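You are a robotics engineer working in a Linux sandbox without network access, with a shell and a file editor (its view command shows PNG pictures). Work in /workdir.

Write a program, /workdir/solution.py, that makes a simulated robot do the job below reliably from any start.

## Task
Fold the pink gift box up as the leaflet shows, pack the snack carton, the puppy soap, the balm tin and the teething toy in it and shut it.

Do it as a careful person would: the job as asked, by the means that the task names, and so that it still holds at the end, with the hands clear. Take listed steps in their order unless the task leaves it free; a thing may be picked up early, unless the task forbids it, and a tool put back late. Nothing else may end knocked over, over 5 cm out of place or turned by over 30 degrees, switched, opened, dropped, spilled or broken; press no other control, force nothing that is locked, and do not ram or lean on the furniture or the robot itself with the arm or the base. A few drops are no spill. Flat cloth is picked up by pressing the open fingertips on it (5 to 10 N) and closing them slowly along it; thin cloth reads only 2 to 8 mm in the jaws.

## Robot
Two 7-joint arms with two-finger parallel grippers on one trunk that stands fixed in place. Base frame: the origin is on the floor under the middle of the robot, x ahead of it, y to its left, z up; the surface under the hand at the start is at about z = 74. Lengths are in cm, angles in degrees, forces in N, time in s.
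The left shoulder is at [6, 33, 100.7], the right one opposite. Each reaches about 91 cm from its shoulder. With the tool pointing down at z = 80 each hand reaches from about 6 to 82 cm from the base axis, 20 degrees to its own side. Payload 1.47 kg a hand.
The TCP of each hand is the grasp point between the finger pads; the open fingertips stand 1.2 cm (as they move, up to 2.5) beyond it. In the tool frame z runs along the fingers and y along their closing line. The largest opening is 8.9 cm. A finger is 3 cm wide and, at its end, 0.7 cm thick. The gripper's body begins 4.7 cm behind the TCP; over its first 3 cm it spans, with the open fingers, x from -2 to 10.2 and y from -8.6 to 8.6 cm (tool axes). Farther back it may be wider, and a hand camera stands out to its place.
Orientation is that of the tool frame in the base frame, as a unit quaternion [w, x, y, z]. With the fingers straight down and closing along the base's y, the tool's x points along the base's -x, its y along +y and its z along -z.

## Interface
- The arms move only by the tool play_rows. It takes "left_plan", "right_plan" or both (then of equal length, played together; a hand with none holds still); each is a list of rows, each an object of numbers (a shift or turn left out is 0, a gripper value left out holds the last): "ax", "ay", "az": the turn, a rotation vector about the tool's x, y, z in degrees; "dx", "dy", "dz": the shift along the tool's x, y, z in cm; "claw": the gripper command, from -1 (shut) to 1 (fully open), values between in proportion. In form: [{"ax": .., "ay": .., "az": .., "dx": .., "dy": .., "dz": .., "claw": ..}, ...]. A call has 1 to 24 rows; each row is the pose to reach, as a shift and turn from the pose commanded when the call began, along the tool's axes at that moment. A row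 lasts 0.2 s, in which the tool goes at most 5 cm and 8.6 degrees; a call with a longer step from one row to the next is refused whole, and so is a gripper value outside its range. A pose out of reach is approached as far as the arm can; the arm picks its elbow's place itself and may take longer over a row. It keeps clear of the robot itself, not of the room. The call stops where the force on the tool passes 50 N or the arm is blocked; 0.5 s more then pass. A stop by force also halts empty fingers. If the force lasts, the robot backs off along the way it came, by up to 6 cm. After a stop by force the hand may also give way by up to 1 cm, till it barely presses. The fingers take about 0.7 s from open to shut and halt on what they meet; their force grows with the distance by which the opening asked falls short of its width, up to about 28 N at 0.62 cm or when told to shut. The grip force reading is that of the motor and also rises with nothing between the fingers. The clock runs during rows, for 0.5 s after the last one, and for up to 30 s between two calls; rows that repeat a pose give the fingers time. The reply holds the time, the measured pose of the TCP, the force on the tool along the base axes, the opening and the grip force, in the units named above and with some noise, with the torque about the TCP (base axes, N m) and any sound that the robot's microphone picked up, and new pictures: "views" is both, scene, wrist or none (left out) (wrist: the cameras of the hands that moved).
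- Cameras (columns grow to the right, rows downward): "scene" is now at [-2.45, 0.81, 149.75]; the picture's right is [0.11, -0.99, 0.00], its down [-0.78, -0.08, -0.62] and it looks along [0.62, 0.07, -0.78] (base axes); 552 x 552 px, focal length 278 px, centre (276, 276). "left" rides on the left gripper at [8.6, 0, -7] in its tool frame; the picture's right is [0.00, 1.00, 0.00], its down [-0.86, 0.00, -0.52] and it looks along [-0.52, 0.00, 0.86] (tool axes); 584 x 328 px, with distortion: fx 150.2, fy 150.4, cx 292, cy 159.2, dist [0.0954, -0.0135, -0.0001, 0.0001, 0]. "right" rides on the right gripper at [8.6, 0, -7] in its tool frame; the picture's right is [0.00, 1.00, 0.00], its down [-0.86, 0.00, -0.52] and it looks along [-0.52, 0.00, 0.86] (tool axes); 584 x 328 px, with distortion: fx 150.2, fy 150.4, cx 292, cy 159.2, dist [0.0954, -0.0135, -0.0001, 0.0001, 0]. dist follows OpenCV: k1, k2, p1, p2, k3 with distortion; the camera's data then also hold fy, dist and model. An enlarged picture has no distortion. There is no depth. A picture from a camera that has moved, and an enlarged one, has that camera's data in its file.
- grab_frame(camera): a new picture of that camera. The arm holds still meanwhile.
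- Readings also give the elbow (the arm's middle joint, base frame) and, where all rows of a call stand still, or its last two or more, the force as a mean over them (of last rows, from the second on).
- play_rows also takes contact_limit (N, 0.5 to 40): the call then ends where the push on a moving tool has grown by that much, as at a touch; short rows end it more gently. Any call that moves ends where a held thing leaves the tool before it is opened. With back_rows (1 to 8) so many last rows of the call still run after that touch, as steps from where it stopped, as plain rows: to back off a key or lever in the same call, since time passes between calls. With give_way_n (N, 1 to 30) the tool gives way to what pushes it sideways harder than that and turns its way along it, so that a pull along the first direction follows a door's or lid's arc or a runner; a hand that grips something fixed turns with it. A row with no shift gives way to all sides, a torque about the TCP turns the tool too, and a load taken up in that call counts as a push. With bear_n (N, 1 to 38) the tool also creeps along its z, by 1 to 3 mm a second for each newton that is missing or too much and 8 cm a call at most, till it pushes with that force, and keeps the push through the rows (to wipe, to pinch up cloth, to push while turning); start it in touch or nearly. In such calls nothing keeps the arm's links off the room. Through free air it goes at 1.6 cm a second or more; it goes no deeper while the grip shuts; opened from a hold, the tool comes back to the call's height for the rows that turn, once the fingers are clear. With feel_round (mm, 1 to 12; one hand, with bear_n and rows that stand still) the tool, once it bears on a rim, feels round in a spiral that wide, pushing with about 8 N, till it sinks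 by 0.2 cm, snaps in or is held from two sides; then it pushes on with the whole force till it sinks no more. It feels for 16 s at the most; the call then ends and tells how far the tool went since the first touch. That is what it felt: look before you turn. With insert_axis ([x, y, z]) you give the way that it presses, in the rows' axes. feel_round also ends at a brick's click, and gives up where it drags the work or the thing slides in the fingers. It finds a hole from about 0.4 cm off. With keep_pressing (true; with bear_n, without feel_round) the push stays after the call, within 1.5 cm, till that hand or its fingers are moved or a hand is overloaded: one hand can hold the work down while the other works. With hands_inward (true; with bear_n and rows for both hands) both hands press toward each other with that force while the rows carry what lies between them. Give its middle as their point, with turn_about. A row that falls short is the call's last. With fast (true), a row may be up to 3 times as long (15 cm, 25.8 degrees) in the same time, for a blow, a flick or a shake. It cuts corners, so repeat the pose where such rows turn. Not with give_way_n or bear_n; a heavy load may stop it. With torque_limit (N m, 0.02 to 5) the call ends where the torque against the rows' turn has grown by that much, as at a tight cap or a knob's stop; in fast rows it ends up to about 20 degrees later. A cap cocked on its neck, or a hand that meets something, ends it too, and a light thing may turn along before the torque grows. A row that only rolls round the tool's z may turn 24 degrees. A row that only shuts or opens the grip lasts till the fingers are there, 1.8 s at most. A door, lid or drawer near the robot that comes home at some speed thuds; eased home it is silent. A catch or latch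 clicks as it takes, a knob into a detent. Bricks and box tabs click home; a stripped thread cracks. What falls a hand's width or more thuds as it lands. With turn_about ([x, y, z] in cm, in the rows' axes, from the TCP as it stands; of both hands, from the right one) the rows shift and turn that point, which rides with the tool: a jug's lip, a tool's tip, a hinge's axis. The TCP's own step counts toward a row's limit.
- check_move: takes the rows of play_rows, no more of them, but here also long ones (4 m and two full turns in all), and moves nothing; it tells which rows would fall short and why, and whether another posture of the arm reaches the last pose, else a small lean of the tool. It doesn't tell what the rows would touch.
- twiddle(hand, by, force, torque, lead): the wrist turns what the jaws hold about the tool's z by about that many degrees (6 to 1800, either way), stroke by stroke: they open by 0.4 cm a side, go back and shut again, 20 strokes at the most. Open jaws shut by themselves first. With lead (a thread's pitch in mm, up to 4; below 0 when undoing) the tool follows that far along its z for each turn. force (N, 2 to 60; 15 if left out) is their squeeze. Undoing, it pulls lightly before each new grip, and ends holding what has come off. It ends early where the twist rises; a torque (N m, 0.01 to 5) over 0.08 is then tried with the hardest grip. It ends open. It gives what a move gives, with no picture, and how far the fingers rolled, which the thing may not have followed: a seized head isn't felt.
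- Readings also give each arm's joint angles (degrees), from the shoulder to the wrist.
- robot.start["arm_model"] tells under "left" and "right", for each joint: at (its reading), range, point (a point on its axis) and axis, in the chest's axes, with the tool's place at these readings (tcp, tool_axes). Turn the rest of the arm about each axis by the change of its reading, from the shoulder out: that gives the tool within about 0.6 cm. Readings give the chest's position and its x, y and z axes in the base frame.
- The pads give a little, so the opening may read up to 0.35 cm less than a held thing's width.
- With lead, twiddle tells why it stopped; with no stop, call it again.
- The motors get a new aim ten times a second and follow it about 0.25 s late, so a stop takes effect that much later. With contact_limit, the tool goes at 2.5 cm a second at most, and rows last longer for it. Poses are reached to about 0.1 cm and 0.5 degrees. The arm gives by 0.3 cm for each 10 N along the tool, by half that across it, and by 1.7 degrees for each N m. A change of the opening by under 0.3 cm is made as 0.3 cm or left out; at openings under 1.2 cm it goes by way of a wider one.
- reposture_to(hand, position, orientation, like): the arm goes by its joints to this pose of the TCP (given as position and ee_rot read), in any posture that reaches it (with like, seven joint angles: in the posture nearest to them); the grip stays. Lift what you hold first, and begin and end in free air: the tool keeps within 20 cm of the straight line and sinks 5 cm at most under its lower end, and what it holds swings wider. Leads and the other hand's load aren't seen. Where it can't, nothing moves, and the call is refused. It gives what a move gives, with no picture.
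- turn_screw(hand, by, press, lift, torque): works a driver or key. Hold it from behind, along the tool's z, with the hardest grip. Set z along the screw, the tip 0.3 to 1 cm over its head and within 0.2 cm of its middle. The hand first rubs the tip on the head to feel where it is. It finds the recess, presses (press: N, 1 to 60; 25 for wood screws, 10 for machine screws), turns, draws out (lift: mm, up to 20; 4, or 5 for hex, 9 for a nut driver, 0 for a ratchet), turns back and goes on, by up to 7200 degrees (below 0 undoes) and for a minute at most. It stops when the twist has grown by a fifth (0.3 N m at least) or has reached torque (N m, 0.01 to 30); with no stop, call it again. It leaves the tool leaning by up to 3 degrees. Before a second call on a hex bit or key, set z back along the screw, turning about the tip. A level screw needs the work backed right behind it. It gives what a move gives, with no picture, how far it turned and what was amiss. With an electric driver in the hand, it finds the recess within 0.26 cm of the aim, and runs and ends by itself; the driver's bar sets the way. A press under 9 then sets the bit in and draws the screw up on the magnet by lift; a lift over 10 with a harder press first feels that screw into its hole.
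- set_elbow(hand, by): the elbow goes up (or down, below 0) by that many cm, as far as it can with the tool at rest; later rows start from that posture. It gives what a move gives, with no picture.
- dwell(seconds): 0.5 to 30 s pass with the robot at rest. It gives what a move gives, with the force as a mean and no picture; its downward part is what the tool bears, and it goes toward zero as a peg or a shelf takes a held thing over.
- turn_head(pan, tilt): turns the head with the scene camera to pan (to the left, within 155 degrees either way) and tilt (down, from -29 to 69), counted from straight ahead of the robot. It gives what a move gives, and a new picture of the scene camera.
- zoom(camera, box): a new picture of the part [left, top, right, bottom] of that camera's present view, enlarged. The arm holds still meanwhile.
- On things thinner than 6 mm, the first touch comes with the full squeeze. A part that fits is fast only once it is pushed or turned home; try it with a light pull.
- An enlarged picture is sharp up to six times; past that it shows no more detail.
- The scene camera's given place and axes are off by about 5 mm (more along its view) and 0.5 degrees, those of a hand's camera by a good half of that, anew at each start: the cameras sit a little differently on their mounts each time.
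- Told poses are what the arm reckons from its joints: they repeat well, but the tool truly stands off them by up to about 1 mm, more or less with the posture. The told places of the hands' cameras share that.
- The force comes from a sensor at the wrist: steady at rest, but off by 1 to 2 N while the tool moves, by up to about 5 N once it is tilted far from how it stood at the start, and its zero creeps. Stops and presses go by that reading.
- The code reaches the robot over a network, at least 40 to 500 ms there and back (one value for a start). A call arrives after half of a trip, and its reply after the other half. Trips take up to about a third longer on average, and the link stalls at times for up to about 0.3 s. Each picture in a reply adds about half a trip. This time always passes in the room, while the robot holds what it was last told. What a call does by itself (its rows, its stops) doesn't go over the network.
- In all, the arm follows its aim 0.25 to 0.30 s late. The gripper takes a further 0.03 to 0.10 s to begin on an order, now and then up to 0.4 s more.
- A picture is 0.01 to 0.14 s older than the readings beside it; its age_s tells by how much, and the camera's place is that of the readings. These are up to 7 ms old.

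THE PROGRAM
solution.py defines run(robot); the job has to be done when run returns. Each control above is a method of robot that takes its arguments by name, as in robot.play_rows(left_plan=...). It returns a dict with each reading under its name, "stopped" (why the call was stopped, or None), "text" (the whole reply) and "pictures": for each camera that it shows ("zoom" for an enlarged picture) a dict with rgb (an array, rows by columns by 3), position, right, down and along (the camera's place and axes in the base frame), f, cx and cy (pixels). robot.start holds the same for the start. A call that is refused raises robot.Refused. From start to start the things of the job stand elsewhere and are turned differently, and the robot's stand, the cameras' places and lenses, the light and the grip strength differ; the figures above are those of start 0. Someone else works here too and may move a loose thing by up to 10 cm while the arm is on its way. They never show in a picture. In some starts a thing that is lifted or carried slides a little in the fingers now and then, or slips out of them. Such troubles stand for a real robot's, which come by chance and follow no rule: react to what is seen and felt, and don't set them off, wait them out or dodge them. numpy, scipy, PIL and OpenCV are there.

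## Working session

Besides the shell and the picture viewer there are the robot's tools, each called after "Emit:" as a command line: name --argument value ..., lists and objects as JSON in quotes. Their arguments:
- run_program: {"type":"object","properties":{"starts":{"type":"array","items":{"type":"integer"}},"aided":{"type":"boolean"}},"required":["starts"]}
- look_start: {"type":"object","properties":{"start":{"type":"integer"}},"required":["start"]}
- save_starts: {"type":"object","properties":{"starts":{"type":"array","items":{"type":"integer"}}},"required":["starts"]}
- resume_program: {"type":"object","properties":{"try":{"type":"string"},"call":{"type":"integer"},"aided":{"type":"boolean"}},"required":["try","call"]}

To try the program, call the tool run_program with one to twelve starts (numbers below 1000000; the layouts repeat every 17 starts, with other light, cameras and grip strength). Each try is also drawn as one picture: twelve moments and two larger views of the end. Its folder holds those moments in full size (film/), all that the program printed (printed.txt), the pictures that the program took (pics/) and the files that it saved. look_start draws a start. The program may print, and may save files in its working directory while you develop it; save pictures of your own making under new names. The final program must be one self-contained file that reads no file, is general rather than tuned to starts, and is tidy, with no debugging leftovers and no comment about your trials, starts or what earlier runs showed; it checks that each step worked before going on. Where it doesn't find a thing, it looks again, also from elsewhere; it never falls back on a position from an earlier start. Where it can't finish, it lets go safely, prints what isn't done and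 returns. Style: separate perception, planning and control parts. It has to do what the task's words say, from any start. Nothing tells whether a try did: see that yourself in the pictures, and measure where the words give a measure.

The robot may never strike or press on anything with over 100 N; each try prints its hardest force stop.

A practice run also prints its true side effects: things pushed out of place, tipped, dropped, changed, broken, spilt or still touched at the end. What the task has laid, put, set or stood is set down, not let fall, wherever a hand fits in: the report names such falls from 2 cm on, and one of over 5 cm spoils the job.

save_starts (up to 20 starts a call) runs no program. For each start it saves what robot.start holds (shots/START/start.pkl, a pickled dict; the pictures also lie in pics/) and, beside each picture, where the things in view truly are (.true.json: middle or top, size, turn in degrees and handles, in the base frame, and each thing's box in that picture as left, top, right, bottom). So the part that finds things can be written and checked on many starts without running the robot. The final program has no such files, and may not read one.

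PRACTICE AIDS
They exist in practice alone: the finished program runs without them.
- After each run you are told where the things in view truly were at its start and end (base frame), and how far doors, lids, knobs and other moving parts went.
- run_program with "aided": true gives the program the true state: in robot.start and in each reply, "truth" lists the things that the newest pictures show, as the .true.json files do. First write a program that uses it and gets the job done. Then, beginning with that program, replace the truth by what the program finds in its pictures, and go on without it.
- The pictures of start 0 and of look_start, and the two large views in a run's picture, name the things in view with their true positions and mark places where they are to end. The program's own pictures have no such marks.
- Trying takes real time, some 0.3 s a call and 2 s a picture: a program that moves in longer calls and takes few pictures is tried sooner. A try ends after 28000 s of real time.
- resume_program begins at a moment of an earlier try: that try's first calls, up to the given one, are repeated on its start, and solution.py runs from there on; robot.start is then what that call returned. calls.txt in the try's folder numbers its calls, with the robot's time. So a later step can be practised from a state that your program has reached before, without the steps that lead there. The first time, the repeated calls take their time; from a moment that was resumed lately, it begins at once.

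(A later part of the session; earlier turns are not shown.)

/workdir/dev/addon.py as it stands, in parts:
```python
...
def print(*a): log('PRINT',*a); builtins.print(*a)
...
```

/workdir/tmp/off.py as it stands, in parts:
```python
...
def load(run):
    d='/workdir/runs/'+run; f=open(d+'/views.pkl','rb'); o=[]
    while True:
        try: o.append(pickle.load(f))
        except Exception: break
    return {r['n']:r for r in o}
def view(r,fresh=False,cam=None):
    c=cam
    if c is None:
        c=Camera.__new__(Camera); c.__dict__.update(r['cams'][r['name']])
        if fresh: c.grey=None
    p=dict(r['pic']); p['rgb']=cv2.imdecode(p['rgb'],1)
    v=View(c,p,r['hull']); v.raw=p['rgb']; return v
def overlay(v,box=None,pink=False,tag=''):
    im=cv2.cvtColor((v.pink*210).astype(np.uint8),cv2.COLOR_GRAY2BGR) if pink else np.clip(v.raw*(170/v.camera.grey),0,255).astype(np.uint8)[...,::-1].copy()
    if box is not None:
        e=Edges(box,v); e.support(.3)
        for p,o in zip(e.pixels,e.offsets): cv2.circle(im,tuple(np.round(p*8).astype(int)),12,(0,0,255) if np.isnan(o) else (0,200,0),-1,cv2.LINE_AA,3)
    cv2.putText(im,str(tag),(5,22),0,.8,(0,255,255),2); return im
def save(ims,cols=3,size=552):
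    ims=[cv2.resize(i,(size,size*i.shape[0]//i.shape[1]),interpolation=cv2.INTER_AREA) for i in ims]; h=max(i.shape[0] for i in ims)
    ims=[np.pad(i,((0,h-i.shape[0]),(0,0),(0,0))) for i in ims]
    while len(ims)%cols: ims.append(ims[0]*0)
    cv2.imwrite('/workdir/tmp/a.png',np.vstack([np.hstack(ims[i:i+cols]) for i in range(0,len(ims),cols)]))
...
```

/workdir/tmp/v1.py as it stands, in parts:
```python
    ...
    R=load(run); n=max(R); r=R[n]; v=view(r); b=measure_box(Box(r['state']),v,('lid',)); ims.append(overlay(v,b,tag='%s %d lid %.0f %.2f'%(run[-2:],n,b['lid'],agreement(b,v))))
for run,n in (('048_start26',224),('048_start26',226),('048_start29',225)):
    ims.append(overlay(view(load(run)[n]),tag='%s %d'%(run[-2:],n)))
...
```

```bash
cd /workdir && sed -n 1,400p src/g_control.py
```

```text
# ======================================================================================================
# Control
# ======================================================================================================

class Hand:
    """Moves one hand through poses in the base frame."""

    def __init__(self, link, side):
        self.link, self.side, self.name = link, side, HAND[side]
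        start = link.robot.start
        self.arm = Arm(side, start['arm_model'][self.name], vec(*start['chest position']))
        self.aim = self.pose()

    def reading(self, what):
        return np.array(self.link.readings[f'{self.name}_{what}'], float)

    def pose(self):
        R = Rotation.from_quat(np.roll(self.reading('ee_rot'), -1)).as_matrix()
        return Pose(self.reading('position'), R, float(self.reading('width')))

    def joints(self):
        return self.reading('joint angles')

    def hull(self):
        return self.arm.hull(self.joints(), self.pose())

    def resync(self):
        """Count further moves from where the hand is."""
        self.aim = self.pose()._replace(w=self.aim.w)

    def _rows(self, way, step, turn):
        rows, last = [], self.aim
        for goal in way:
            goal = Pose(*(old if new is None else new for old, new in zip(last, goal)))
            swing = to_turn(last.R.T @ goal.R)
            count = max(1, int(np.ceil(max(norm(goal.p - last.p) / step, norm(swing) / turn) - 1e-6)))
            for t in np.linspace(0, 1, count + 1)[1:]:
                rows.append(Pose(last.p + (goal.p - last.p) * t, last.R @ from_turn(swing * t),
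                                 last.w + (goal.w - last.w) * t))
            last = goal
        return rows

    def _encode(self, row):
        values = (*(row.p - self.aim.p) @ self.aim.R, *to_turn(self.aim.R.T @ row.R),
                  np.clip(2 * row.w / OPEN - 1, -1, 1))
        return dict(zip(('dx', 'dy', 'dz', 'ax', 'ay', 'az', 'claw'), np.round(values, 4).tolist()))

    def move(self, way, step=4.0, turn=7.5, carrying=False, **options):
        """Go through poses; False if a touch, the arm's reach or the loss of a load ended the move early."""
        rows = self._rows(way, step, turn)
        while rows:
            batch = rows[:24]
            plan = {f'{self.name}_plan': [self._encode(row) for row in batch]}
            reply = self.link.call('play_rows', **plan, **options)
            stop = re.search(r'stopped in row (\d+)', reply['text']) if reply['stopped'] else None
            done = min(int(stop[1]), len(batch)) if stop else len(batch)
            self.aim = batch[done - 1]
            short = norm(self.pose().p - self.aim.p) if 'out of reach' in reply['text'] else 0
            if reply['stopped'] or short or 'bear_n' in options:
                self.resync()
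            if short > 2.5 or reply['stopped'] and (carrying or 'left the tool' not in reply['text']):
                return False
            rows = self._rows(rows[done - 1 if stop else done:], step, turn)
        return True

    def shift(self, by, **options):
        return self.move([Pose(self.aim.p + by)], **options)

    def set_opening(self, w):
        self.move([Pose(w=w)] * 2)
        return self.pose().w

    def withdraw(self, distance):
        self.shift(-distance * self.aim.R[:, 2])
        self.resync()

    def rise_to(self, height):
        if self.aim.p[2] < TABLE + height:
            self.shift((TABLE + height - self.aim.p[2]) * Z)
            self.resync()

    def bear(self, force, direction=-Z, way=(Pose(),) * 4, **options):
        """Push with a force, at rest or along a way."""
        return self.move(way, bear_n=force, insert_axis=(direction @ self.aim.R).tolist(), **options)

    def hold_down(self, force):
        self.bear(force, keep_pressing=True, give_way_n=1)

    def travel(self, goal, **options):
        """Go straight through free air, turning the way that the joints' ranges allow."""
        way, joints, here = [Pose(w=goal.w)], self.arm.posture(goal), self.joints()
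        if joints is not None:
            for t in np.linspace(0, 1, int(np.abs(joints - here).max() / 30) + 2)[1:-1]:
                R = self.arm.forward(here + (joints - here) * t)[0].R
                way.append(Pose(self.aim.p + (goal.p - self.aim.p) * t, R))
        arrived = self.move(way + [goal], **options)
        self.resync()
        return arrived

    def reposture(self, goal):
        """Go by the joints to a pose, in an easy posture; needs room around the hand."""
        joints = self.arm.posture(goal)
        if joints is not None:
            quaternion = np.roll(Rotation.from_matrix(goal.R).as_quat(), 1)
            try:
                self.link.call('reposture_to', hand=self.name, position=goal.p.tolist(),
                               orientation=quaternion.tolist(), like=joints.tolist())
            except self.link.robot.Refused:
                pass
            self.resync()
        self.travel(goal)

    def untwist(self):
        """Take up an easy posture again if the arm has drifted far from it; needs room around the hand."""
        joints = self.arm.posture(self.aim)
        if joints is not None and np.abs(joints - self.joints()).max() > 40:
            self.reposture(self.aim)


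class Link:
    """The robot: its latest readings, its hands and its cameras."""

    def __init__(self, robot):
        self.robot, self.readings, self.clicks = robot, robot.start, 0
        self.hands = {side: Hand(self, side) for side in HAND}
        pictures = robot.start['pictures']
        self.cameras = {name: Camera(name, pictures[name], [0.25] * 6) for name in HAND.values()}
        self.cameras['scene'] = Camera('scene', pictures['scene'], (0.5, 0.5, 1, 0.5, 0.5, 0.5))
        self.head = View(self.cameras['scene'], pictures['scene'], []).told

    def call(self, control, **arguments):
        reply = getattr(self.robot, control)(**arguments)
        self.clicks += reply['text'].count('click')
        if 'left_position' in reply:
            self.readings = reply
        return reply

    def wait(self, seconds):
        self.call('dwell', seconds=seconds)

    def look(self, name, points, margin=3):
        """An enlarged view of the points and a margin around them."""
        camera, eye, hull = self.cameras[name], self.head, []
        for hand in self.hands.values():
            if hand.name == name:
                p, R, _ = hand.pose()
                eye = Pose(p + R @ HAND_CAMERA.p, R @ HAND_CAMERA.R)
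            else:
                hull += hand.hull()
        reply = self.call('zoom', camera=name, box=camera.window((points - eye.p) @ eye.R, margin))
        return View(camera, reply['pictures']['zoom'], hull)


class Bench:
    """What all steps share: the hands, and what is known of the table and the box."""

    def __init__(self, link):
        self.link, self.hands = link, link.hands
        self.box = self.agreement = self.edge = self.work = self.clutter = self.table_top = None

    def move(self, side, *way, **options):
        return self.hands[side].move([self.box.pose_to_base(pose) for pose in way], **options)

    def travel(self, side, pose):
        self.hands[side].travel(self.box.pose_to_base(pose))

    def reposture(self, side, pose):
        self.hands[side].reposture(self.box.pose_to_base(pose))

    def shift(self, side, *by, **options):
        self.hands[side].shift(self.box.R @ vec(*by), **options)

    def pose(self, side):
        return self.box.pose_to_local(self.hands[side].pose())

    def park(self, side, height=16):
        self.hands[side].rise_to(height)
        self.travel(side, Pose(vec(side * 27, -4, height), leaning(side * 15, 0, 90 - 60 * side), 0))
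        self.hands[side].untwist()

    def stand_aside(self):
        """Take both hands out of the head's view of the table."""
        for side, hand in self.hands.items():
            hand.rise_to(26)
            hand.reposture(Pose(vec(42, -side * 42, TABLE + 26), leaning(0, 0, -side * 90), OPEN))

    def look_at_table(self, camera='scene'):
        return self.link.look(camera, np.array(list(itertools.product((34, 100), (-35, 58), [TABLE]))))

    def track(self, *unknown, camera='scene'):
        """Measure the box anew; the creases named may be at any angle.

        If it isn't where it was, search the table with the head's camera, then with those of the hands.
        """
        def measure(guess):
            view = self.link.look(camera, np.vstack(guess.outlines()))
            box = measure_box(guess, view, unknown)
            return {agreement(box, view): box}

        fits = measure(self.box)
        for name, enough in (('scene', 0.8), ('right', 0.55), ('left', 0.55)):
            if max(fits) < enough:
                fits.update(measure(search_box(self.box, self.look_at_table(name))))
        if max(fits) < 0.55:
            raise Unfinished('the box is not to be seen as it should be')
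        self.agreement, self.box = max(fits), fits[max(fits)]
        return self.box

    def hover(self, side, pose):
        """Go to a pose near the box, and follow the box if it was moved meanwhile."""
        for _ in range(4):
            before = self.box
            self.travel(side, pose)
            if norm(self.track().to_base(pose.p) - before.to_base(pose.p)) < 1:
                return
        raise Unfinished('the box does not lie still')

    def in_place(self, slack=1):
        u, v, _ = self.work.to_local(self.box.origin)
        return max(abs(u) / 1.5, abs(v) / 0.4, abs(wrap(self.box.yaw - self.work.yaw)) / 1.2) < slack

    def pinch_front(self, side):
        pose = front_pinch_pose(side)
        self.reposture(side, shifted(pose, side * 10, -1, 9))
        self.hover(side, shifted(pose, 0, 0, 5))
        if self.move(side, pose, step=0.5, contact_limit=5) and self.hands[side].set_opening(0) < 0.7:
            return True
        self.release_front(side)
        return False

    def release_front(self, side):
        self.shift(side, 0, 0, 0.3)
        self.hands[side].set_opening(front_pinch_pose(side).w)
        self.hands[side].withdraw(6)

    def carry_box(self, side):
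        """Slide the box, which this hand pinches, to the work place."""
        self.hands[side].move([self.work.pose_to_base(self.pose(side))._replace(w=None)], step=0.8, turn=2)
        self.box = self.box.changed(self.work.place())

    def realign(self, slack):
        """Bring the box, whose front wall stands, back to the work place if it has strayed."""
        def fetch():
            if not self.in_place(slack) and self.pinch_front(LEFT):
                self.track()
                self.carry_box(LEFT)
                self.release_front(LEFT)
                self.park(LEFT)
                self.track()
            return self.in_place(slack)

        insist('bring the box back into place', fetch)

    def let_go(self):
        """Take both hands off whatever they hold, and out of the way."""
        for hand in self.hands.values():
            hand.resync()
            hand.set_opening(min(OPEN, hand.pose().w + 1.5))
            hand.withdraw(8)
            hand.rise_to(26)

    def survey(self):
        """Find the blank, the table's edge and the place to work at."""
        self.stand_aside()
        view = self.look_at_table()
        self.box = fit_box(search_box(Box({'x': 60, 'y': 0, 'yaw': 0}), view), [view], calibrate=True)
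        self.track()
        for _ in range(3):
            view = self.look_at_table()
            self.edge = find_table_edge(view)
            if self.edge:
                self.clutter = Clutter(view, self.box, self.edge)
                self.table_top = chart_table_top(view, self.edge)
                self.work = plan_work_place(self.edge, self.clutter)
                return
        raise Unfinished("the table's edge is not to be seen")

    def calibrate(self):
        """Learn the cameras' mounts from views of the blank, two of them from opposite sides."""
        self.track()
        views, near = [], self.pose(LEFT).R[0, 0] < 0
        for side, u, camera in ((LEFT, 0, 180 * near), (LEFT, 0, 180 * (not near)), (RIGHT, 5, 0)):
            if side == RIGHT:
                self.park(LEFT, 26)
            self.hands[side].rise_to(26)
            self.travel(side, Pose(vec(u, 5 - u, 26), leaning(0, 0, camera), OPEN))
            views.append(self.link.look(HAND[side], np.vstack(self.box.outlines())))
        self.park(RIGHT, 26)
        views.append(self.link.look('scene', np.vstack(self.box.outlines())))
        mounts = [view.camera.mount for view in views]
        self.box = fit_box(self.box, views, calibrate=True)
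        if min(agreement(self.box, view) for view in views) < 0.6:
            for view, mount in zip(views, mounts):
                view.camera.mount = mount
            return False
        self.edge = find_table_edge(self.look_at_table()) or self.edge
        self.work = plan_work_place(self.edge, self.clutter)
        return True


def insist(what, step, tries=3):
    """Repeat a step till its check says that it worked."""
    if not any(step() for _ in range(tries)):
        raise Unfinished(f'could not {what}')


class Folder:
    """Folds the walls of the box up and locks them."""

    def __init__(self, bench):
        self.bench, self.hands, self.wait = bench, bench.hands, bench.link.wait

    def slide_blank(self):
        """Slide the blank to the work place under the open fingertips of the left hand."""
        bench, hand = self.bench, self.hands[LEFT]
        if bench.in_place():
            return True
        R = leaning(0, 0, 0 if wrap(bench.work.yaw - bench.box.yaw) < -20 else 180)
        bench.hover(LEFT, tips_at(DRAG_POINT + 5 * Z, R, OPEN))
        bench.move(LEFT, tips_at(DRAG_POINT + 0.6 * Z, R, OPEN))
        hand.bear(10)
        for _ in range(8):
            grip, start = bench.pose(LEFT)._replace(w=None), hand.pose()
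            if (bench.in_place() or norm((grip.p - DRAG_POINT)[:2]) > 4 or abs(grip.R[1, 0]) > 0.5
                    or abs(hand.joints()[6]) > 140):
                break
            place = plan_slide(bench.box, bench.work, bench.edge, bench.clutter)
            # The wrist gives before the card starts to slide, and the fingertips creep on it.
            leg, turn = place.to_base(grip.p) - start.p, place.yaw - bench.box.yaw
            goal = Pose(start.p + 1.08 * leg + 0.3 * unit(leg), rot(Z, 1.2 * turn) @ start.R)
            hand.bear(10, way=[goal, goal], step=0.6)
            bench.box = bench.box.changed(place.place())
            bench.track()
        hand.rise_to(6)
        bench.track()
        return bench.in_place(1.4)

    def hold(self, side, u, v, w=0, above=10):
        pose = holding_pose(side, u, v, w)
        self.bench.hover(side, shifted(pose, 0, -v, above))
        self.bench.move(side, pose)
        self.hands[side].hold_down(30)
        self.bench.track()

    def lid_end(self, angle, aside=0):
        return back_lift_pose(self.bench.box, angle, aside)

    def start_back_wall(self):
        """Tip the blank over the table's edge to get under the lid's end, and raise that."""
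        bench = self.bench
        bench.hover(LEFT, shifted(self.lid_end(3, 4), 0, 0, 5))
        tipping = tips_at((4, -9, 0.5), leaning(15, 0, 60))
        bench.hover(RIGHT, shifted(tipping, 0, 0, 6))
        bench.move(LEFT, shifted(self.lid_end(3, 4), 0, 0, 5), self.lid_end(8, 4))
        bench.move(RIGHT, tipping)
        bench.move(RIGHT, shifted(tipping, 0, 0, -0.9), step=0.25)
        bench.move(LEFT, self.lid_end(8), step=1)
        bench.move(RIGHT, shifted(tipping, 0, 0, 0.5), step=0.3)
        self.hands[RIGHT].rise_to(7)
        pose = holding_pose(RIGHT, 2, 0)
        bench.travel(RIGHT, shifted(pose, 0, 0, 4))
        bench.move(RIGHT, pose)
        self.hands[RIGHT].hold_down(30)
        if bench.track('back')['back'] > 3:
            bench.move(LEFT, *map(self.lid_end, [*sweep(10, 28, 3), *sweep(35, 85, 5), *sweep(80, 30, 10)]))
        else:
            self.hands[LEFT].withdraw(8)
        self.hands[RIGHT].rise_to(6)
        return bench.track('back')['back'] > 25

    def set_back_wall(self, overfold=160):
        """Lay the back wall over till its crease keeps it upright."""
        bench = self.bench
        self.hold(RIGHT, 18.5, 1.3, w=5, above=4)
        down_the_lid = [back_press_pose(128, radius) for radius in (17, 12, 8, 4.6)]
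        bench.move(LEFT, *map(self.lid_end, sweep(bench.box['back'] - 8, 130, 5)))
        bench.move(LEFT, *down_the_lid, step=1.5)
        bench.move(LEFT, *map(back_press_pose, sweep(130, overfold, 3)))
        self.wait(15)
        bench.move(LEFT, *map(back_press_pose, sweep(overfold - 5, 130, 5)), *down_the_lid[::-1], step=1.5)
        bench.move(LEFT, *map(self.lid_end, sweep(128, 72, 5)))
        bench.box = bench.box.changed({'back': 90, 'left back ear': -18, 'right back ear': -18})
        return bench.track('back')['back'] > 83

    def set_front_wall(self, overfold=164):
        """Lift the front wall from below and lay it over till its crease keeps it upright."""
        bench = self.bench
        first = max(-12, bench.box['front'] - 25)
        under = front_wall_pose(first)
        bench.travel(RIGHT, shifted(under, 0, -2, 10))
        bench.move(RIGHT, shifted(under, 0, -2, 3))
        if bench.move(RIGHT, shifted(under, 0, -2, 0), under, step=0.5, contact_limit=8):
            bench.move(RIGHT, *map(front_wall_pose, [*sweep(first + 4, 140, 4.7), *sweep(143, overfold, 3)]))
            self.wait(15)
            bench.move(RIGHT, *map(front_wall_pose, sweep(155, 60, 8)))
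            bench.box = bench.box.changed({'front': 90, 'left front ear': -28, 'right front ear': -28})
        bench.shift(RIGHT, 0, -2, 6)
        bench.park(RIGHT, 12)
        return bench.track('front')['front'] > 83
```

```bash
cd /workdir && sed -n 401,770p src/g_control.py; cat src/h_run.py
```

```text
    def fold_ear(self, side, end, overfold=150):
        bench, name = self.bench, f'{HAND[side]} {end} ear'
        first = max(-42, bench.box[name] - 22)

        def pose(angle):
            return (back_ear_pose if end == 'back' else front_ear_pose)(side, angle)

        if end == 'back':
            bench.travel(side, shifted(pose(first), side * 8, 1, 8))
            bench.move(side, shifted(pose(first), side * 5, 1.5, 0.3), shifted(pose(first), 0, 1.5, 0.1), step=2)
        else:
            bench.travel(side, shifted(pose(first), 0, -1.5, 7))
            bench.move(side, shifted(pose(first), 0, -1.5, 0), step=2)
        bench.move(side, *map(pose, [*sweep(first, 90, 7), *sweep(95, overfold, 6.2)]))
        self.wait(15)
        bench.move(side, *map(pose, sweep(overfold, 85, 8.2)))
        self.hands[side].withdraw(9)
        bench.shift(side, side * 10, 0, 1)
        bench.box = bench.box.changed({name: 90})
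        return bench.track(name)[name] > 78

    def straighten_back_wall(self):
        """Folding its ears pushes the back wall outward; push it upright again."""
        bench = self.bench
        bench.travel(LEFT, self.lid_end(74, 10))
        bench.move(LEFT, self.lid_end(74))
        bench.move(LEFT, self.lid_end(85), self.lid_end(96), step=0.8)
        bench.move(LEFT, self.lid_end(76), self.lid_end(76, 12), step=2)
        return bench.track('back')['back'] > 85

    def touch_side_edge(self, side, v):
        """Bring the back of a finger to the free edge of a side, where that juts over the table."""
        bench, pose = self.bench, side_roll_pose(side, v, 0, 0, 12)
        bench.travel(side, shifted(pose, side * 1.2, 0, 9))
        bench.move(side, shifted(pose, side * 1.2, 0, 4.2))
        if bench.move(side, shifted(pose, side * 1.2, 0, 0), contact_limit=4, step=0.5):
            bench.move(side, shifted(pose, -side * 0.8, 0, 0), contact_limit=1.5, step=0.1)
            miss = bench.pose(side).p[0] - pose.p[0]
            if abs(miss) < 0.7:
                bench.box = bench.box.changed(dict(zip('xy', bench.box.to_base((miss / 2, 0, 0)))))
                return True
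        bench.shift(side, side * 1.5, 0, 0)
        bench.park(side)
        bench.track()
        return False

    def roll_side(self, side):
        """Buckle a side at its top crease, raise the outer wall and roll the inner one in over the ears."""
        bench = self.bench

        def roll(v, *stations, **options):
            bench.move(side, *(side_roll_pose(side, v, *station) for station in stations), **options)

        v = np.clip(-1.9 - bench.edge.to_local(bench.box.to_base((side * 24, 0, 0)))[1], -5.6, -5)
        if not self.touch_side_edge(side, v):
            return False
        roll(v, (3, 3, 12), (7, 9, 12), (10, 17, 10), (12, 27, 3), (13, 40, 0), (13, 55, 0), step=0.4, turn=4)
        roll(v, (13, 68, 3), (13, 78, 18), (13, 90, 22, 3.2), (12, 110, 30, 3.2), (10, 130, 30, 3.2),
             (8, 140, 30, 3.2), step=0.5, turn=4)
        self.wait(3)
        roll(v, (10, 128, 55, 2.6), step=0.5, turn=4)
        raising = ((v, 22, 55, 0), (-3.5, 40, 55, 0), (-2.5, 55, 48, -5), (-2.5, 72, 33, -10),
                   (-2.5, 87, 18, -15))
        bench.move(side, *(side_raise_pose(side, *station) for station in raising), step=0.4, turn=4)
        roll(-2.5, (88, 120, 15, 3.8, -15, None), (89, 140, 8, 4.0, -15, None),
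             (90, 148, 2, 4.4, -15, 3.2, 99), (90, 159, -2, 4.8, -15, 2.6, 98), step=0.3, turn=3)
        bench.box = bench.box.changed({f'{HAND[side]} {part}': 90 for part in SIDE_PARTS})
        return True

    def lock_side(self, side):
        """Squeeze the double wall, rock it till its tabs are over their slots, and press it home."""
        bench, hand, lean, clicks = self.bench, self.hands[side], -2, self.bench.link.clicks
        hand.set_opening(0)
        for rock in (0, 4, 3, -5, 0):
            p, R, w = bench.pose(side)
            rock = -lean if w < 1.3 else rock
            pivot, turn, lean = p + R[:, 2] * tip_depth(w) + side * w / 2 * X, rot(Y, side * rock), lean + rock
            rocked = bench.box.pose_to_base(Pose(pivot + turn @ (p - pivot), turn @ R))
            hand.bear(4, side * bench.box.R[:, 0], [rocked] * 4, turn=1.5)
        if hand.pose().w > 1.2:
            return False
        hand.set_opening(3)
        hand.withdraw(6)
        bench.track()
        on_top = tips_at((side * 8.5, -1.5, 7), leaning(0, -15, 90))
        bench.move(side, shifted(on_top, 0, 0, 1), on_top)
        hand.bear(25, way=[Pose()] * 5)
        hand.withdraw(2)
        return bench.link.clicks > clicks

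    def pinch_side(self, side):
        pose = side_pinch_pose(side)
        self.bench.move(side, shifted(pose, 0, -1, 5), pose)
        self.hands[side].set_opening(0)

    def run(self):
        bench, left, right = self.bench, self.hands[LEFT], self.hands[RIGHT]
        insist('slide the blank to the edge', self.slide_blank, 6)
        insist('measure the blank', bench.calibrate)
        insist('slide the blank to the edge', self.slide_blank, 6)
        insist('lift the back wall', self.start_back_wall)
        insist('fold the back wall', self.set_back_wall)
        bench.move(LEFT, self.lid_end(72, 12))
        bench.park(LEFT)
        self.hold(LEFT, 4, 2)
        bench.park(RIGHT)
        insist('fold the front wall', self.set_front_wall)
        for end in ('back', 'front'):
            insist(f'fold the right {end} ear', lambda: self.fold_ear(RIGHT, end))
        bench.park(RIGHT)
        left.withdraw(9)
        bench.park(LEFT)
        bench.track()
        bench.realign(1.5)
        self.hold(RIGHT, 4, 0)
        for end in ('back', 'front'):
            insist(f'fold the left {end} ear', lambda: self.fold_ear(LEFT, end))
        insist('straighten the back wall', self.straighten_back_wall)
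        insist('roll the left side in', lambda: self.roll_side(LEFT))
        right.hold_down(6)
        insist('lock the left side', lambda: self.lock_side(LEFT))
        right.withdraw(9)
        bench.park(RIGHT)
        bench.track()
        self.pinch_side(LEFT)
        bench.track()
        insist('roll the right side in', lambda: self.roll_side(RIGHT))
        insist('lock the right side', lambda: self.lock_side(RIGHT))
        bench.work = Frame(*bench.work.to_base((4, 6, 0))[:2], bench.work.yaw)
        bench.carry_box(LEFT)
        left.set_opening(3)
        for side in (RIGHT, LEFT):
            self.hands[side].withdraw(6)
            bench.shift(side, side * 12, -2, 2)
            bench.park(side)
        bench.track()


class Packer:
    """Lays the goods into the open box with the right hand."""

    def __init__(self, bench):
        self.bench, self.hand, self.link = bench, bench.hands[RIGHT], bench.link

    def search(self, good):
        """Look for a good from the hand, then from the head."""
        bench, chart = self.bench, self.bench.table_top
        self.hand.rise_to(22)
        self.hand.travel(Pose(vec(bench.edge.origin[0] + 8, -14, TABLE + 24), leaning(-25, 0, 165), OPEN))
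        self.hand.untwist()
        found = find_good(good, self.link.look('right', chart.points[chart.y < 5]), chart)
        if found is None:
            bench.stand_aside()
            found = find_good(good, bench.look_at_table(), chart)
        return found

    def sight(self, good, point):
        """Look for a good near a point, from the hand."""
        return find_good(good, self.link.look('right', point[None], 10), Chart.around(point, 15, 0.5))

    def approach(self, slot, found):
        """Go above a good till it is seen where it was thought to be; gives the grip on it, or None."""
        for attempt in range(5):
            grip = plan_grip(slot, found.frame, self.hand.arm)
            if grip is None:
                return None
            above = shifted(grip, 0, 0, 7)._replace(w=OPEN)
            if attempt and norm(above.p - self.hand.pose().p) < 0.6:
                return grip
            if norm(to_turn(above.R.T @ self.hand.aim.R)) > 30:
                self.hand.rise_to(18)
                self.hand.reposture(shifted(above, -5, 0, 7))
            self.hand.travel(above)
            found = self.sight(slot.good, found.frame.origin + Z)
            if found is None:
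                return None
        return None

    def holds(self):
        return self.hand.reading('gripper_force') > 6

    def pick(self, slot, grip):
        """Grip a good and lift it a little, if it still lies where the fingers come down."""
        hand, wide = self.hand, min(OPEN, slot.width + 1.6)
        tips = grip.p + tip_depth(grip.w) * grip.R[:, 2]
        hand.move([shifted(grip, 0, 0, 2.8)._replace(w=wide)])
        hand.move([grip._replace(w=wide)], step=0.4, contact_limit=4)
        found = self.sight(slot.good, tips)
        if hand.pose().p[2] < grip.p[2] + 0.7 and not (found and norm((found.frame.origin - tips)[:2]) > 1.2):
            w = hand.set_opening(slot.width - 0.35)
            if self.holds() and abs(w - slot.width) < 0.45 and hand.shift(2.8 * Z, step=1, carrying=True):
                return True
        hand.set_opening(wide)
        return False

    def carry(self, way):
        return self.hand.move(way, step=2, turn=6, carrying=True) and self.holds()

    def lay(self, slot):
        """Carry a good low to the side of the box, lift it over the wall and set it down."""
        bench, hand, goal = self.bench, self.hand, laying_pose(slot)._replace(w=None)
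        beside = vec(*bench.box.to_base((26, -2, 0))[:2], max(hand.aim.p[2], TABLE + 6.3))
        if not self.carry(plan_carry(hand.aim, hand.joints()[6], beside, bench.box.yaw - 90, hand.arm)):
            return False
        bench.track()
        way = [goal._replace(p=vec(17, -2, goal.p[2] + 4)), goal._replace(p=vec(15, -2, goal.p[2] + 7.5))]
        for inward in (0, 0.8, 1.6):
            spot = shifted(goal, *(-inward * unit(vec(slot.u, slot.v, 0))))
            if not self.carry(map(bench.box.pose_to_base, [*way, shifted(spot, 0, -0.3, 7.5)])):
                return False
            bench.move(RIGHT, shifted(spot, 0, -0.3, 2.6), shifted(spot, 0, 0, 2.3), shifted(spot, 0, 0, -0.15),
                       step=0.3, contact_limit=2, carrying=True)
            if bench.pose(RIGHT).p[2] < goal.p[2] + 3.3:
                hand.move([Pose(w=w) for w in sweep(slot.width, slot.width + 0.7, 0.35)])
                bench.shift(RIGHT, -np.sign(slot.u) * 0.3, 0, 3, step=1)
                return True
            way = [shifted(spot, 0, -0.3, 7.5)]
        return False

    def put_back(self, grip):
        """Set a good that is still in the hand down where it was taken."""
        self.hand.rise_to(12)
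        self.hand.travel(shifted(grip, 0, 0, 8)._replace(w=None))
        self.hand.move([grip._replace(w=None)], step=0.4, contact_limit=2)
        self.hand.set_opening(OPEN)

    def is_packed(self, good):
        bench, above = self.bench, Pose(vec(1, -1, 16), leaning(0, -10, -90), OPEN)
        self.hand.rise_to(14)
        if bench.pose(RIGHT).p[0] > 10:
            bench.travel(RIGHT, shifted(above, 27, -2, 4))
        bench.move(RIGHT, above)
        found = self.sight(good, bench.box.to_base(1.3 * Z))
        return found is not None and found.on == 'box' and norm(found.frame.origin - bench.box.origin) < 9

    def pack(self, slot):
        found = self.search(slot.good)
        if found is None or found.on == 'box':
            return self.is_packed(slot.good)
        grip = self.approach(slot, found)
        if grip and self.pick(slot, grip):
            if self.lay(slot):
                return self.is_packed(slot.good)
            if self.holds():
                self.put_back(grip)
        return False

    def run(self):
        for slot in SLOTS:
            self.bench.realign(8)
            insist(f'pack the {slot.good.name}', lambda: self.pack(slot), 5)
        self.bench.shift(RIGHT, 20, -3, 0)
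        self.bench.park(RIGHT)


class Closer:
    """Folds the lid's wings and tuck flap, and shuts the lid with them inside."""

    def __init__(self, bench):
        self.bench, self.hands, self.wait = bench, bench.hands, bench.link.wait

    def hold_front(self, side):
        """Hold the box down by its front wall."""
        insist('take hold of the front wall', lambda: self.bench.pinch_front(side))
        self.hands[side].hold_down(15)
        self.bench.track()

    def fold_wing(self, side):
        bench, name = self.bench, f'{HAND[side]} wing'
        first = max(0, bench.box[name] - 20)

        def pose(angle):
            return with_lid(bench.box, wing_pose(side, angle))

        astride = shifted(pose(first), 0, 3.2 * (first < 20), 0)
        bench.reposture(side, shifted(astride, side * 5, 0, 7))
        bench.move(side, astride)
        bench.move(side, *map(pose, sweep(first, 154, 7)), step=0.5)
        bench.move(side, pose(178), pose(178))
        self.wait(6)
        doubled = 0.45 < self.hands[side].pose().w < 1.0
        bench.move(side, *map(pose, (150, 130, 110, 95, 80)), shifted(pose(80), side * 10, 0, 6))
        bench.box = bench.box.changed({name: WING_AT_REST})
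        bench.track(*[name] * (not doubled))
        return doubled

    def fold_flap(self):
        bench = self.bench
        first = bench.box['flap']

        def pose(angle, w=0):
            return with_lid(bench.box, flap_pose(angle, w))

        bench.reposture(RIGHT, shifted(pose(first, 3), 14, 0, 3))
        bench.move(RIGHT, pose(first, 3), step=2)
        self.hands[RIGHT].set_opening(0)
        bench.move(RIGHT, *map(pose, sweep(first, 95, 5)))
        held = 0.15 < self.hands[RIGHT].pose().w < 0.6
        bench.move(RIGHT, *map(pose, sweep(95, 55, 7)))
        self.hands[RIGHT].set_opening(3)
        bench.shift(RIGHT, 13, 0, 2)
        bench.box = bench.box.changed({'flap': FLAP_AT_REST * held})
        bench.track(*['flap'] * (not held))
        return held

    def back_up(self):
        """Put the right fingers behind the box, so that it doesn't slide away."""
        bench = self.bench
        bench.reposture(RIGHT, shifted(backstop_pose(), 14, 2, 10))
        bench.track()
        bench.move(RIGHT, shifted(backstop_pose(), 0, 1.5, 0))
        bench.move(RIGHT, backstop_pose(), step=0.5)

    def straddle_lid(self):
        """Take the lid's front crease between the left fingers and bring the lid half way down."""
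        bench, lid = self.bench, self.bench.box['lid']
        if lid < 20:
            stations = ((lid, FLAP_AT_REST, 0, 0), (lid + 3, 70, 0, 0), (lid + 5, 85, 0, 0), (lid + 5, 85, 0, 5),
                        (lid + 15, 86, 0, 5), (lid / 4 + 32, 88, 0), (40, 92, 8), (48, 100, 14))
        else:
            stations = ((lid - 5, 60, 8), (lid, 75, 10), (lid / 2 + 24, 88, 12), (48, 100, 14))
        way = [lid_grip_pose(*station) for station in stations]
        self.hands[LEFT].rise_to(way[0].p[2] + 4)
        bench.move(LEFT, shifted(way[0], 0, 0, 4))
        bench.move(LEFT, *way, step=0.55)

    def shut_lid(self):
        """Bend the flap in while the lid comes down, so that it enters behind the front wall."""
        bench = self.bench
        self.back_up()
        self.straddle_lid()
        bench.move(LEFT, *(lid_grip_pose(50, flap, 17, gap=0.3) for flap in (110, 118, 122)), step=0.3)
        bench.move(LEFT, *(lid_grip_pose(lid, 122, 18, gap=0.3) for lid in (56, 62, 69)),
                   step=0.3, contact_limit=8)
        for lid in (73, 83, 91):
            bench.move(LEFT, lid_press_pose(lid), step=0.3, contact_limit=12)
        self.wait(5)
        self.hands[LEFT].withdraw(8)
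        bench.shift(LEFT, -20, 0, 6)
        bench.shift(RIGHT, 12, 2, 6)
        bench.box = bench.box.changed({'lid': 90, 'flap': 90})
        bench.move(RIGHT, Pose(vec(18, 0, 16), leaning(37, 0, 0), OPEN))
        if bench.track('lid', camera='right')['lid'] > 84 and bench.agreement > 0.75:
            return True
        bench.box = bench.box.changed({'flap': FLAP_AT_REST})
        bench.track('lid', camera='right')
        return False

    def run(self):
        bench = self.bench
        bench.realign(8)
        self.hold_front(RIGHT)
        insist('fold the left wing', lambda: self.fold_wing(LEFT))
        bench.release_front(RIGHT)
        bench.shift(RIGHT, 12, 0, 2)
        self.hold_front(LEFT)
        insist('fold the tuck flap', self.fold_flap)
        insist('fold the right wing', lambda: self.fold_wing(RIGHT))
        bench.release_front(LEFT)
        insist('shut the lid', self.shut_lid)
        bench.park(RIGHT)


def run(robot):
    bench = Bench(Link(robot))
    steps = {'find the box': bench.survey, 'fold the box up': Folder(bench).run,
             'pack the goods': Packer(bench).run, 'shut the box': Closer(bench).run}
    for index, step in enumerate(steps.values()):
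        try:
            step()
        except (Unfinished, robot.Refused) as trouble:
            bench.let_go()
            print(f'Not done: {", ".join(list(steps)[index:])} ({trouble}).')
            return
    print('The gift box is folded, packed and shut.')
```

```bash
cd /workdir && cat tmp/reg.py; echo ------; cat tmp/res.py; echo ------; cat tmp/off.py; echo -----; cat dev/x2.py; echo ----; cat dev/x1.py; echo; echo ----; cat tmp/sm; cat tmp/lg
```

```text
# regression of find_good on all run views (pack.*) and shots
exec(open('/workdir/tmp/off.py').read())
import collections
from multiprocessing import Pool
GOODS=(CARTON,SOAP,TIN,TOY)
def err(g,f,t):
    if f is None: return None
    return (norm(f.frame.origin[:2]-t['centre'][:2]),0 if g is TIN else abs(wrap(f.frame.yaw-t['yaw'],180)),f.on)
def dorun(run):
    out=[]; R=load(run); T0=json.load(open(glob.glob('/workdir/shots/%d/pics/*scene.true.json'%(int(run.split('start')[1])%17))[0])); T0={t['name']:t for t in (T0 if isinstance(T0,list) else T0['things'])}; seen=collections.Counter()
    r0=[r for r in R.values() if r['who']=='calibrate.look_at_table'][0]; top=chart_table_top(view(r0),Frame(**r0['edge']))
    for n,r in R.items():
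        who=r['who']
        if not who.startswith('pack.') or 'track' in who or who.endswith('lay'): continue
        seen[who]+=1
        if seen[who]>5: continue
        v=view(r)
        for g in GOODS:
            t=r['truth'].get(g.name) or T0[g.name]; c=vec(*t['centre'])
            if not v.shows(c+np.array([(a,b,1) for a in(-2.5,2.5) for b in (-2.5,2.5)])).all() or c[2]>77: continue
            inbox=norm(c[:2]-(r['state']['x'],r['state']['y']))<9
            if inbox!=who.endswith('is_packed'): continue
            ch=top if 'search' in who else Chart.around(c,15 if not inbox else 8,.5)
            out.append((run,n,who.split('.')[1],g.name.split()[1],err(g,find_good(g,v,ch),t)))
    return out
def doshot(d):
    out=[]; s=pickle.load(open(d+'/start.pkl','rb'))
    T={t['name']:t for t in (lambda j:j if isinstance(j,list) else j['things'])(json.load(open(d+'/pics/000_scene.true.json')))}
    for cam in ('scene','right'):
        p=dict(s['pictures'][cam]); c=Camera(cam,p,[1]*6)
        if cam!='scene':
            K=np.array([[p['f'],0,p['cx']-.5],[0,p.get('fy',p['f']),p['cy']-.5],[0,0,1]]); K2=K.copy(); K2[1,1]=p['f']
            p['rgb']=cv2.undistort(p['rgb'],K,np.array(p['dist']),None,K2)
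        v=View(c,p,[b for sd,h in HAND.items() if h!=cam for b in ARM[sd].hull(vec(*s[h+'_joint angles']),Pose(vec(*s[h+'_position']),Rotation.from_quat(np.roll(s[h+'_ee_rot'],-1)).as_matrix(),8.9))])
        if cam=='scene': e=find_table_edge(v) or Frame(45,20,-90); top=chart_table_top(v,e); out.append((d[-3:],int(d.split('/')[-1])%17,'top',round(e.origin[0]),round(top.y.min())))
        for g in GOODS:
            t=T.get(g.name)
            if not t or not v.shows(vec(*t['centre'])+np.array([(a,b,1) for a in(-3,3) for b in (-3,3)])).all(): continue
            out.append((d[-3:],0,cam,g.name.split()[1],err(g,find_good(g,v,top),t)))
    return out
if __name__=='__main__':
    runs=[d.split('/')[-1] for a in sys.argv[1:] if a!='s' for d in sorted(glob.glob('/workdir/runs/%s_*'%a))]
    with Pool(2) as p: res=sum(p.map(dorun,runs),[])+(sum(p.map(doshot,sorted(glob.glob('/workdir/shots/*'))),[]) if 's' in sys.argv else [])
    G=collections.defaultdict(list)
    print(*[(k,[r[4] for r in res if r[2]=='top' and r[1]==k]) for k in range(17)])
    for r in res:
        if r[2]=='top': continue
        e=r[4]; lim=(2.5,20) if r[2] in('scene','right') else (1,12)
        if e is None or e[0]>lim[0] or e[1]>lim[1] or (e[2]=='box')!=(r[2]=='is_packed'): print('BAD',*r[:4],e and (round(e[0],1),round(e[1]),e[2]))
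        else: G[r[2],r[3]].append(e[:2])
    for k,x in sorted(G.items()): print(*k,len(x),np.median(x,axis=0),np.max(x,axis=0))
------
exec(open('/workdir/tmp/off.py').read())
run,n=sys.argv[1],int(sys.argv[2])
R=load(run); k=max(i for i in R if i<=n); r=R[k]
box=Box(r['state'])
if r['name']=='scene': box=fit_box(box,[view(r)])
L=lambda v: v.tolist() if hasattr(v,'tolist') else v
cams={n:{a:L(b) for a,b in c.items()} for n,c in r['cams'].items()}
src=open('/workdir/dev/lib0.py').read(); G={}; exec(src.split('import builtins')[0],G)
work=r.get('work') or dict(x=Frame(**r['edge']).to_base((2,2,0))[0],y=Frame(**r['edge']).to_base((2,2,0))[1],yaw=r['edge']['yaw'])
F=lambda d:{a:float(b) for a,b in d.items()}
open('/workdir/dev/state.py','w').write('''
def resume(robot):
    CAMS=%r
    s=dict(robot.dwell(seconds=.5)); s['arm_model']=%r; s['chest position']=[0,0,100.7]
    class Rb:
        start=s
        def __getattr__(self,a): return getattr(robot,a)
    l=Link.__new__(Link); l.robot=Rb(); l.readings=s; l.hands={side:Hand(l,side) for side in HAND}; l.cameras={}; D.n=%d
    for n,c in CAMS.items():
        l.cameras[n]=Camera.__new__(Camera); l.cameras[n].__dict__.update({a:np.array(b) if isinstance(b,list) else b for a,b in c.items()})
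    for h in l.hands.values():
        if h.aim.w<1.2: h.aim=h.aim._replace(w=0)
    l.head=Pose(np.array(%r),np.array(%r))
    b=Bench(l); b.box=Box(%r); b.edge=Frame(**%r); b.work=Frame(**%r); b.track(); return b
'''%(cams,G['MODEL'],n+1,*[L(x) for x in view([x for x in R.values() if x['name']=='scene'][0]).told[:2]],F(box.state),F(r['edge']),F(work)))
print(k,r['who'],{a:round(b,1) for a,b in F(box.state).items() if abs(b)>2})
------
import pickle,json,glob,time,sys
exec(''.join(open(f).read() for f in sorted(glob.glob('/workdir/src/*.py'))))
np.set_printoptions(precision=2,suppress=True,linewidth=200)
def load(run):
    d='/workdir/runs/'+run; f=open(d+'/views.pkl','rb'); o=[]
    while True:
        try: o.append(pickle.load(f))
        except Exception: break
    return {r['n']:r for r in o}
def view(r,fresh=False,cam=None):
    c=cam
    if c is None:
        c=Camera.__new__(Camera); c.__dict__.update(r['cams'][r['name']])
        if fresh: c.grey=None
    p=dict(r['pic']); p['rgb']=cv2.imdecode(p['rgb'],1)
    v=View(c,p,r['hull']); v.raw=p['rgb']; return v
def overlay(v,box=None,pink=False,tag=''):
    im=cv2.cvtColor((v.pink*210).astype(np.uint8),cv2.COLOR_GRAY2BGR) if pink else np.clip(v.raw*(170/v.camera.grey),0,255).astype(np.uint8)[...,::-1].copy()
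    if box is not None:
        e=Edges(box,v); e.support(.3)
        for p,o in zip(e.pixels,e.offsets): cv2.circle(im,tuple(np.round(p*8).astype(int)),12,(0,0,255) if np.isnan(o) else (0,200,0),-1,cv2.LINE_AA,3)
    cv2.putText(im,str(tag),(5,22),0,.8,(0,255,255),2); return im
def save(ims,cols=3,size=552):
    ims=[cv2.resize(i,(size,size*i.shape[0]//i.shape[1]),interpolation=cv2.INTER_AREA) for i in ims]; h=max(i.shape[0] for i in ims)
    ims=[np.pad(i,((0,h-i.shape[0]),(0,0),(0,0))) for i in ims]
    while len(ims)%cols: ims.append(ims[0]*0)
    cv2.imwrite('/workdir/tmp/a.png',np.vstack([np.hstack(ims[i:i+cols]) for i in range(0,len(ims),cols)]))
_G={}; exec(open('/workdir/dev/lib0.py').read().split('import builtins')[0],_G)
ARM={s:Arm(s,_G['MODEL'][HAND[s]],vec(0,0,100.7)) for s in HAND}
-----
@guarded
def run(robot):
    b=resume(robot); b.work=Frame(**b.box.place()); Packer(b).run(); Closer(b).run()
----
run=guarded(run)

----
#!/bin/bash
# sm NNN : short summary of each start of a run (only the unusual lines)
for d in /workdir/runs/$1_*; do echo "== $(basename $d)"; python3 - $d <<'P'
import sys,re,collections
seen=collections.Counter()
for l in open(sys.argv[1]+'/log.txt'):
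    l=l.rstrip(); w=l.split()
    if not w or l.startswith('  '): continue
    who=w[1] if len(w)>1 else ''
    if 'left the tool' in l and not who.startswith('pack'): continue
    if 'NOFIT' in l or 'NOT FOUND' in l or 'out of reach' in l:
        k=l.split()[1]+l.split()[2]; seen[k]+=1
        if seen[k]>1: continue
    if 'TOUCH' in l and (who.endswith('touch_side_edge') or who=='pack.lay'): continue
    m=re.search(r'SHORT ([\d.]+) cm (\d+)',l)
    if m and float(m[1])<2.6 and int(m[2])<6: continue
    if 'heard: click, click' in l and 'lock' in who: continue
    m=re.search(r'e\((\S+) (\S+) (\S+)\) (\S+)(.*)',l) or re.search(r'\d -?\d+\.\d -?\d+\.\d ()()() (\d\.\d\d)(.*)',l)
    if m and 'NOFIT' not in l:
        bad=m[1] and seen['cal'] and (max(abs(float(m[1])),abs(float(m[2])))>.25 or abs(float(m[3]))>1.1)
        if who.startswith('start_back'): seen['cal']=1
        if not bad:
            if who in('set_back_wall','set_front_wall','fold_ear','straighten_back_wall','fold_wing','fold_flap','shut_lid','start_back_wall','lock_side'): print(' '.join(x.split('/')[0] for x in m[5].split()[-1:]),end=' ')
            elif who.startswith('realign.fetch.pinch'): print('REALIGN',*w[2:5],end=' ')
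            continue
    m=re.search(r' e \[ *(\S+) +(\S+) *\]',l)
    if m and max(abs(float(m[1])),abs(float(m[2])))<(.35 if 'approach' in who else .9): continue
    if not m and re.search(r'(board|box) \[',l): continue
    print('\n'+l[:130].replace('stopped in ','').replace(', approached as far as the arm can',''),end=' ')
print()
P
done | grep -v '^$'
#!/bin/bash
# lg run [from-line-pattern]
grep -v -e "left the tool" -e '^  ' -e '^$' /workdir/runs/$1/log.txt | cut -c1-${CUT:-140} | sed 's/slide_blank/sb/; s/stopped in row/row/; s/ (the readings are from after the stop)//'
```

```bash
cd /workdir && cat > tmp/t1.py <<'E'
exec(open('/workdir/tmp/off.py').read())
ims=[]
for run in ('048_start26','048_start29'):
    R=load(run)
    L=[(n,r['who'],r['name']) for n,r in R.items() if r['who'].startswith('pack') and n>205]
    print(run,[(n,w.replace('pack.',''),c[0]) for n,w,c in L])
    for n,w,c in [x for x in L if x[0]>218][:3]:
        ims.append(overlay(view(R[n]),tag=f'{n} {w[5:]}'))
save(ims,3,520)
E
python3 tmp/t1.py
```

```text
048_start26 [(208, 'search', 'r'), (212, 'approach.sight', 'r'), (215, 'pick.sight', 'r'), (220, 'lay.track.measure', 's'), (224, 'search', 'r'), (226, 'approach.sight', 'r'), (228, 'approach.sight', 'r'), (233, 'approach.sight', 'r'), (238, 'approach.sight', 'r'), (243, 'approach.sight', 'r'), (246, 'search', 'r'), (248, 'approach.sight', 'r'), (250, 'approach.sight', 'r'), (255, 'approach.sight', 'r'), (260, 'approach.sight', 'r'), (265, 'approach.sight', 'r'), (268, 'search', 'r'), (270, 'approach.sight', 'r'), (272, 'approach.sight', 'r'), (277, 'approach.sight', 'r'), (282, 'approach.sight', 'r'), (287, 'approach.sight', 'r'), (290, 'search', 'r'), (292, 'approach.sight', 'r'), (294, 'approach.sight', 'r'), (299, 'approach.sight', 'r'),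 (304, 'approach.sight', 'r'), (309, 'approach.sight', 'r')]
048_start29 [(208, 'search', 'r'), (212, 'approach.sight', 'r'), (215, 'pick.sight', 'r'), (221, 'search', 'r'), (225, 'approach.sight', 'r'), (230, 'approach.sight', 'r'), (235, 'approach.sight', 'r'), (240, 'approach.sight', 'r'), (245, 'approach.sight', 'r'), (248, 'search', 'r'), (252, 'approach.sight', 'r'), (257, 'approach.sight', 'r'), (262, 'approach.sight', 'r'), (267, 'approach.sight', 'r'), (270, 'pick.sight', 'r'), (274, 'search', 'r'), (278, 'approach.sight', 'r'), (283, 'approach.sight', 'r'), (288, 'approach.sight', 'r'), (290, 'approach.sight', 'r'), (295, 'approach.sight', 'r'), (299, 'search', 'r'), (303, 'approach.sight', 'r'), (308, 'approach.sight', 'r'), (313, 'approach.sight', 'r'), (318, 'approach.sight', 'r'), (323, 'approach.sight', 'r')]
```

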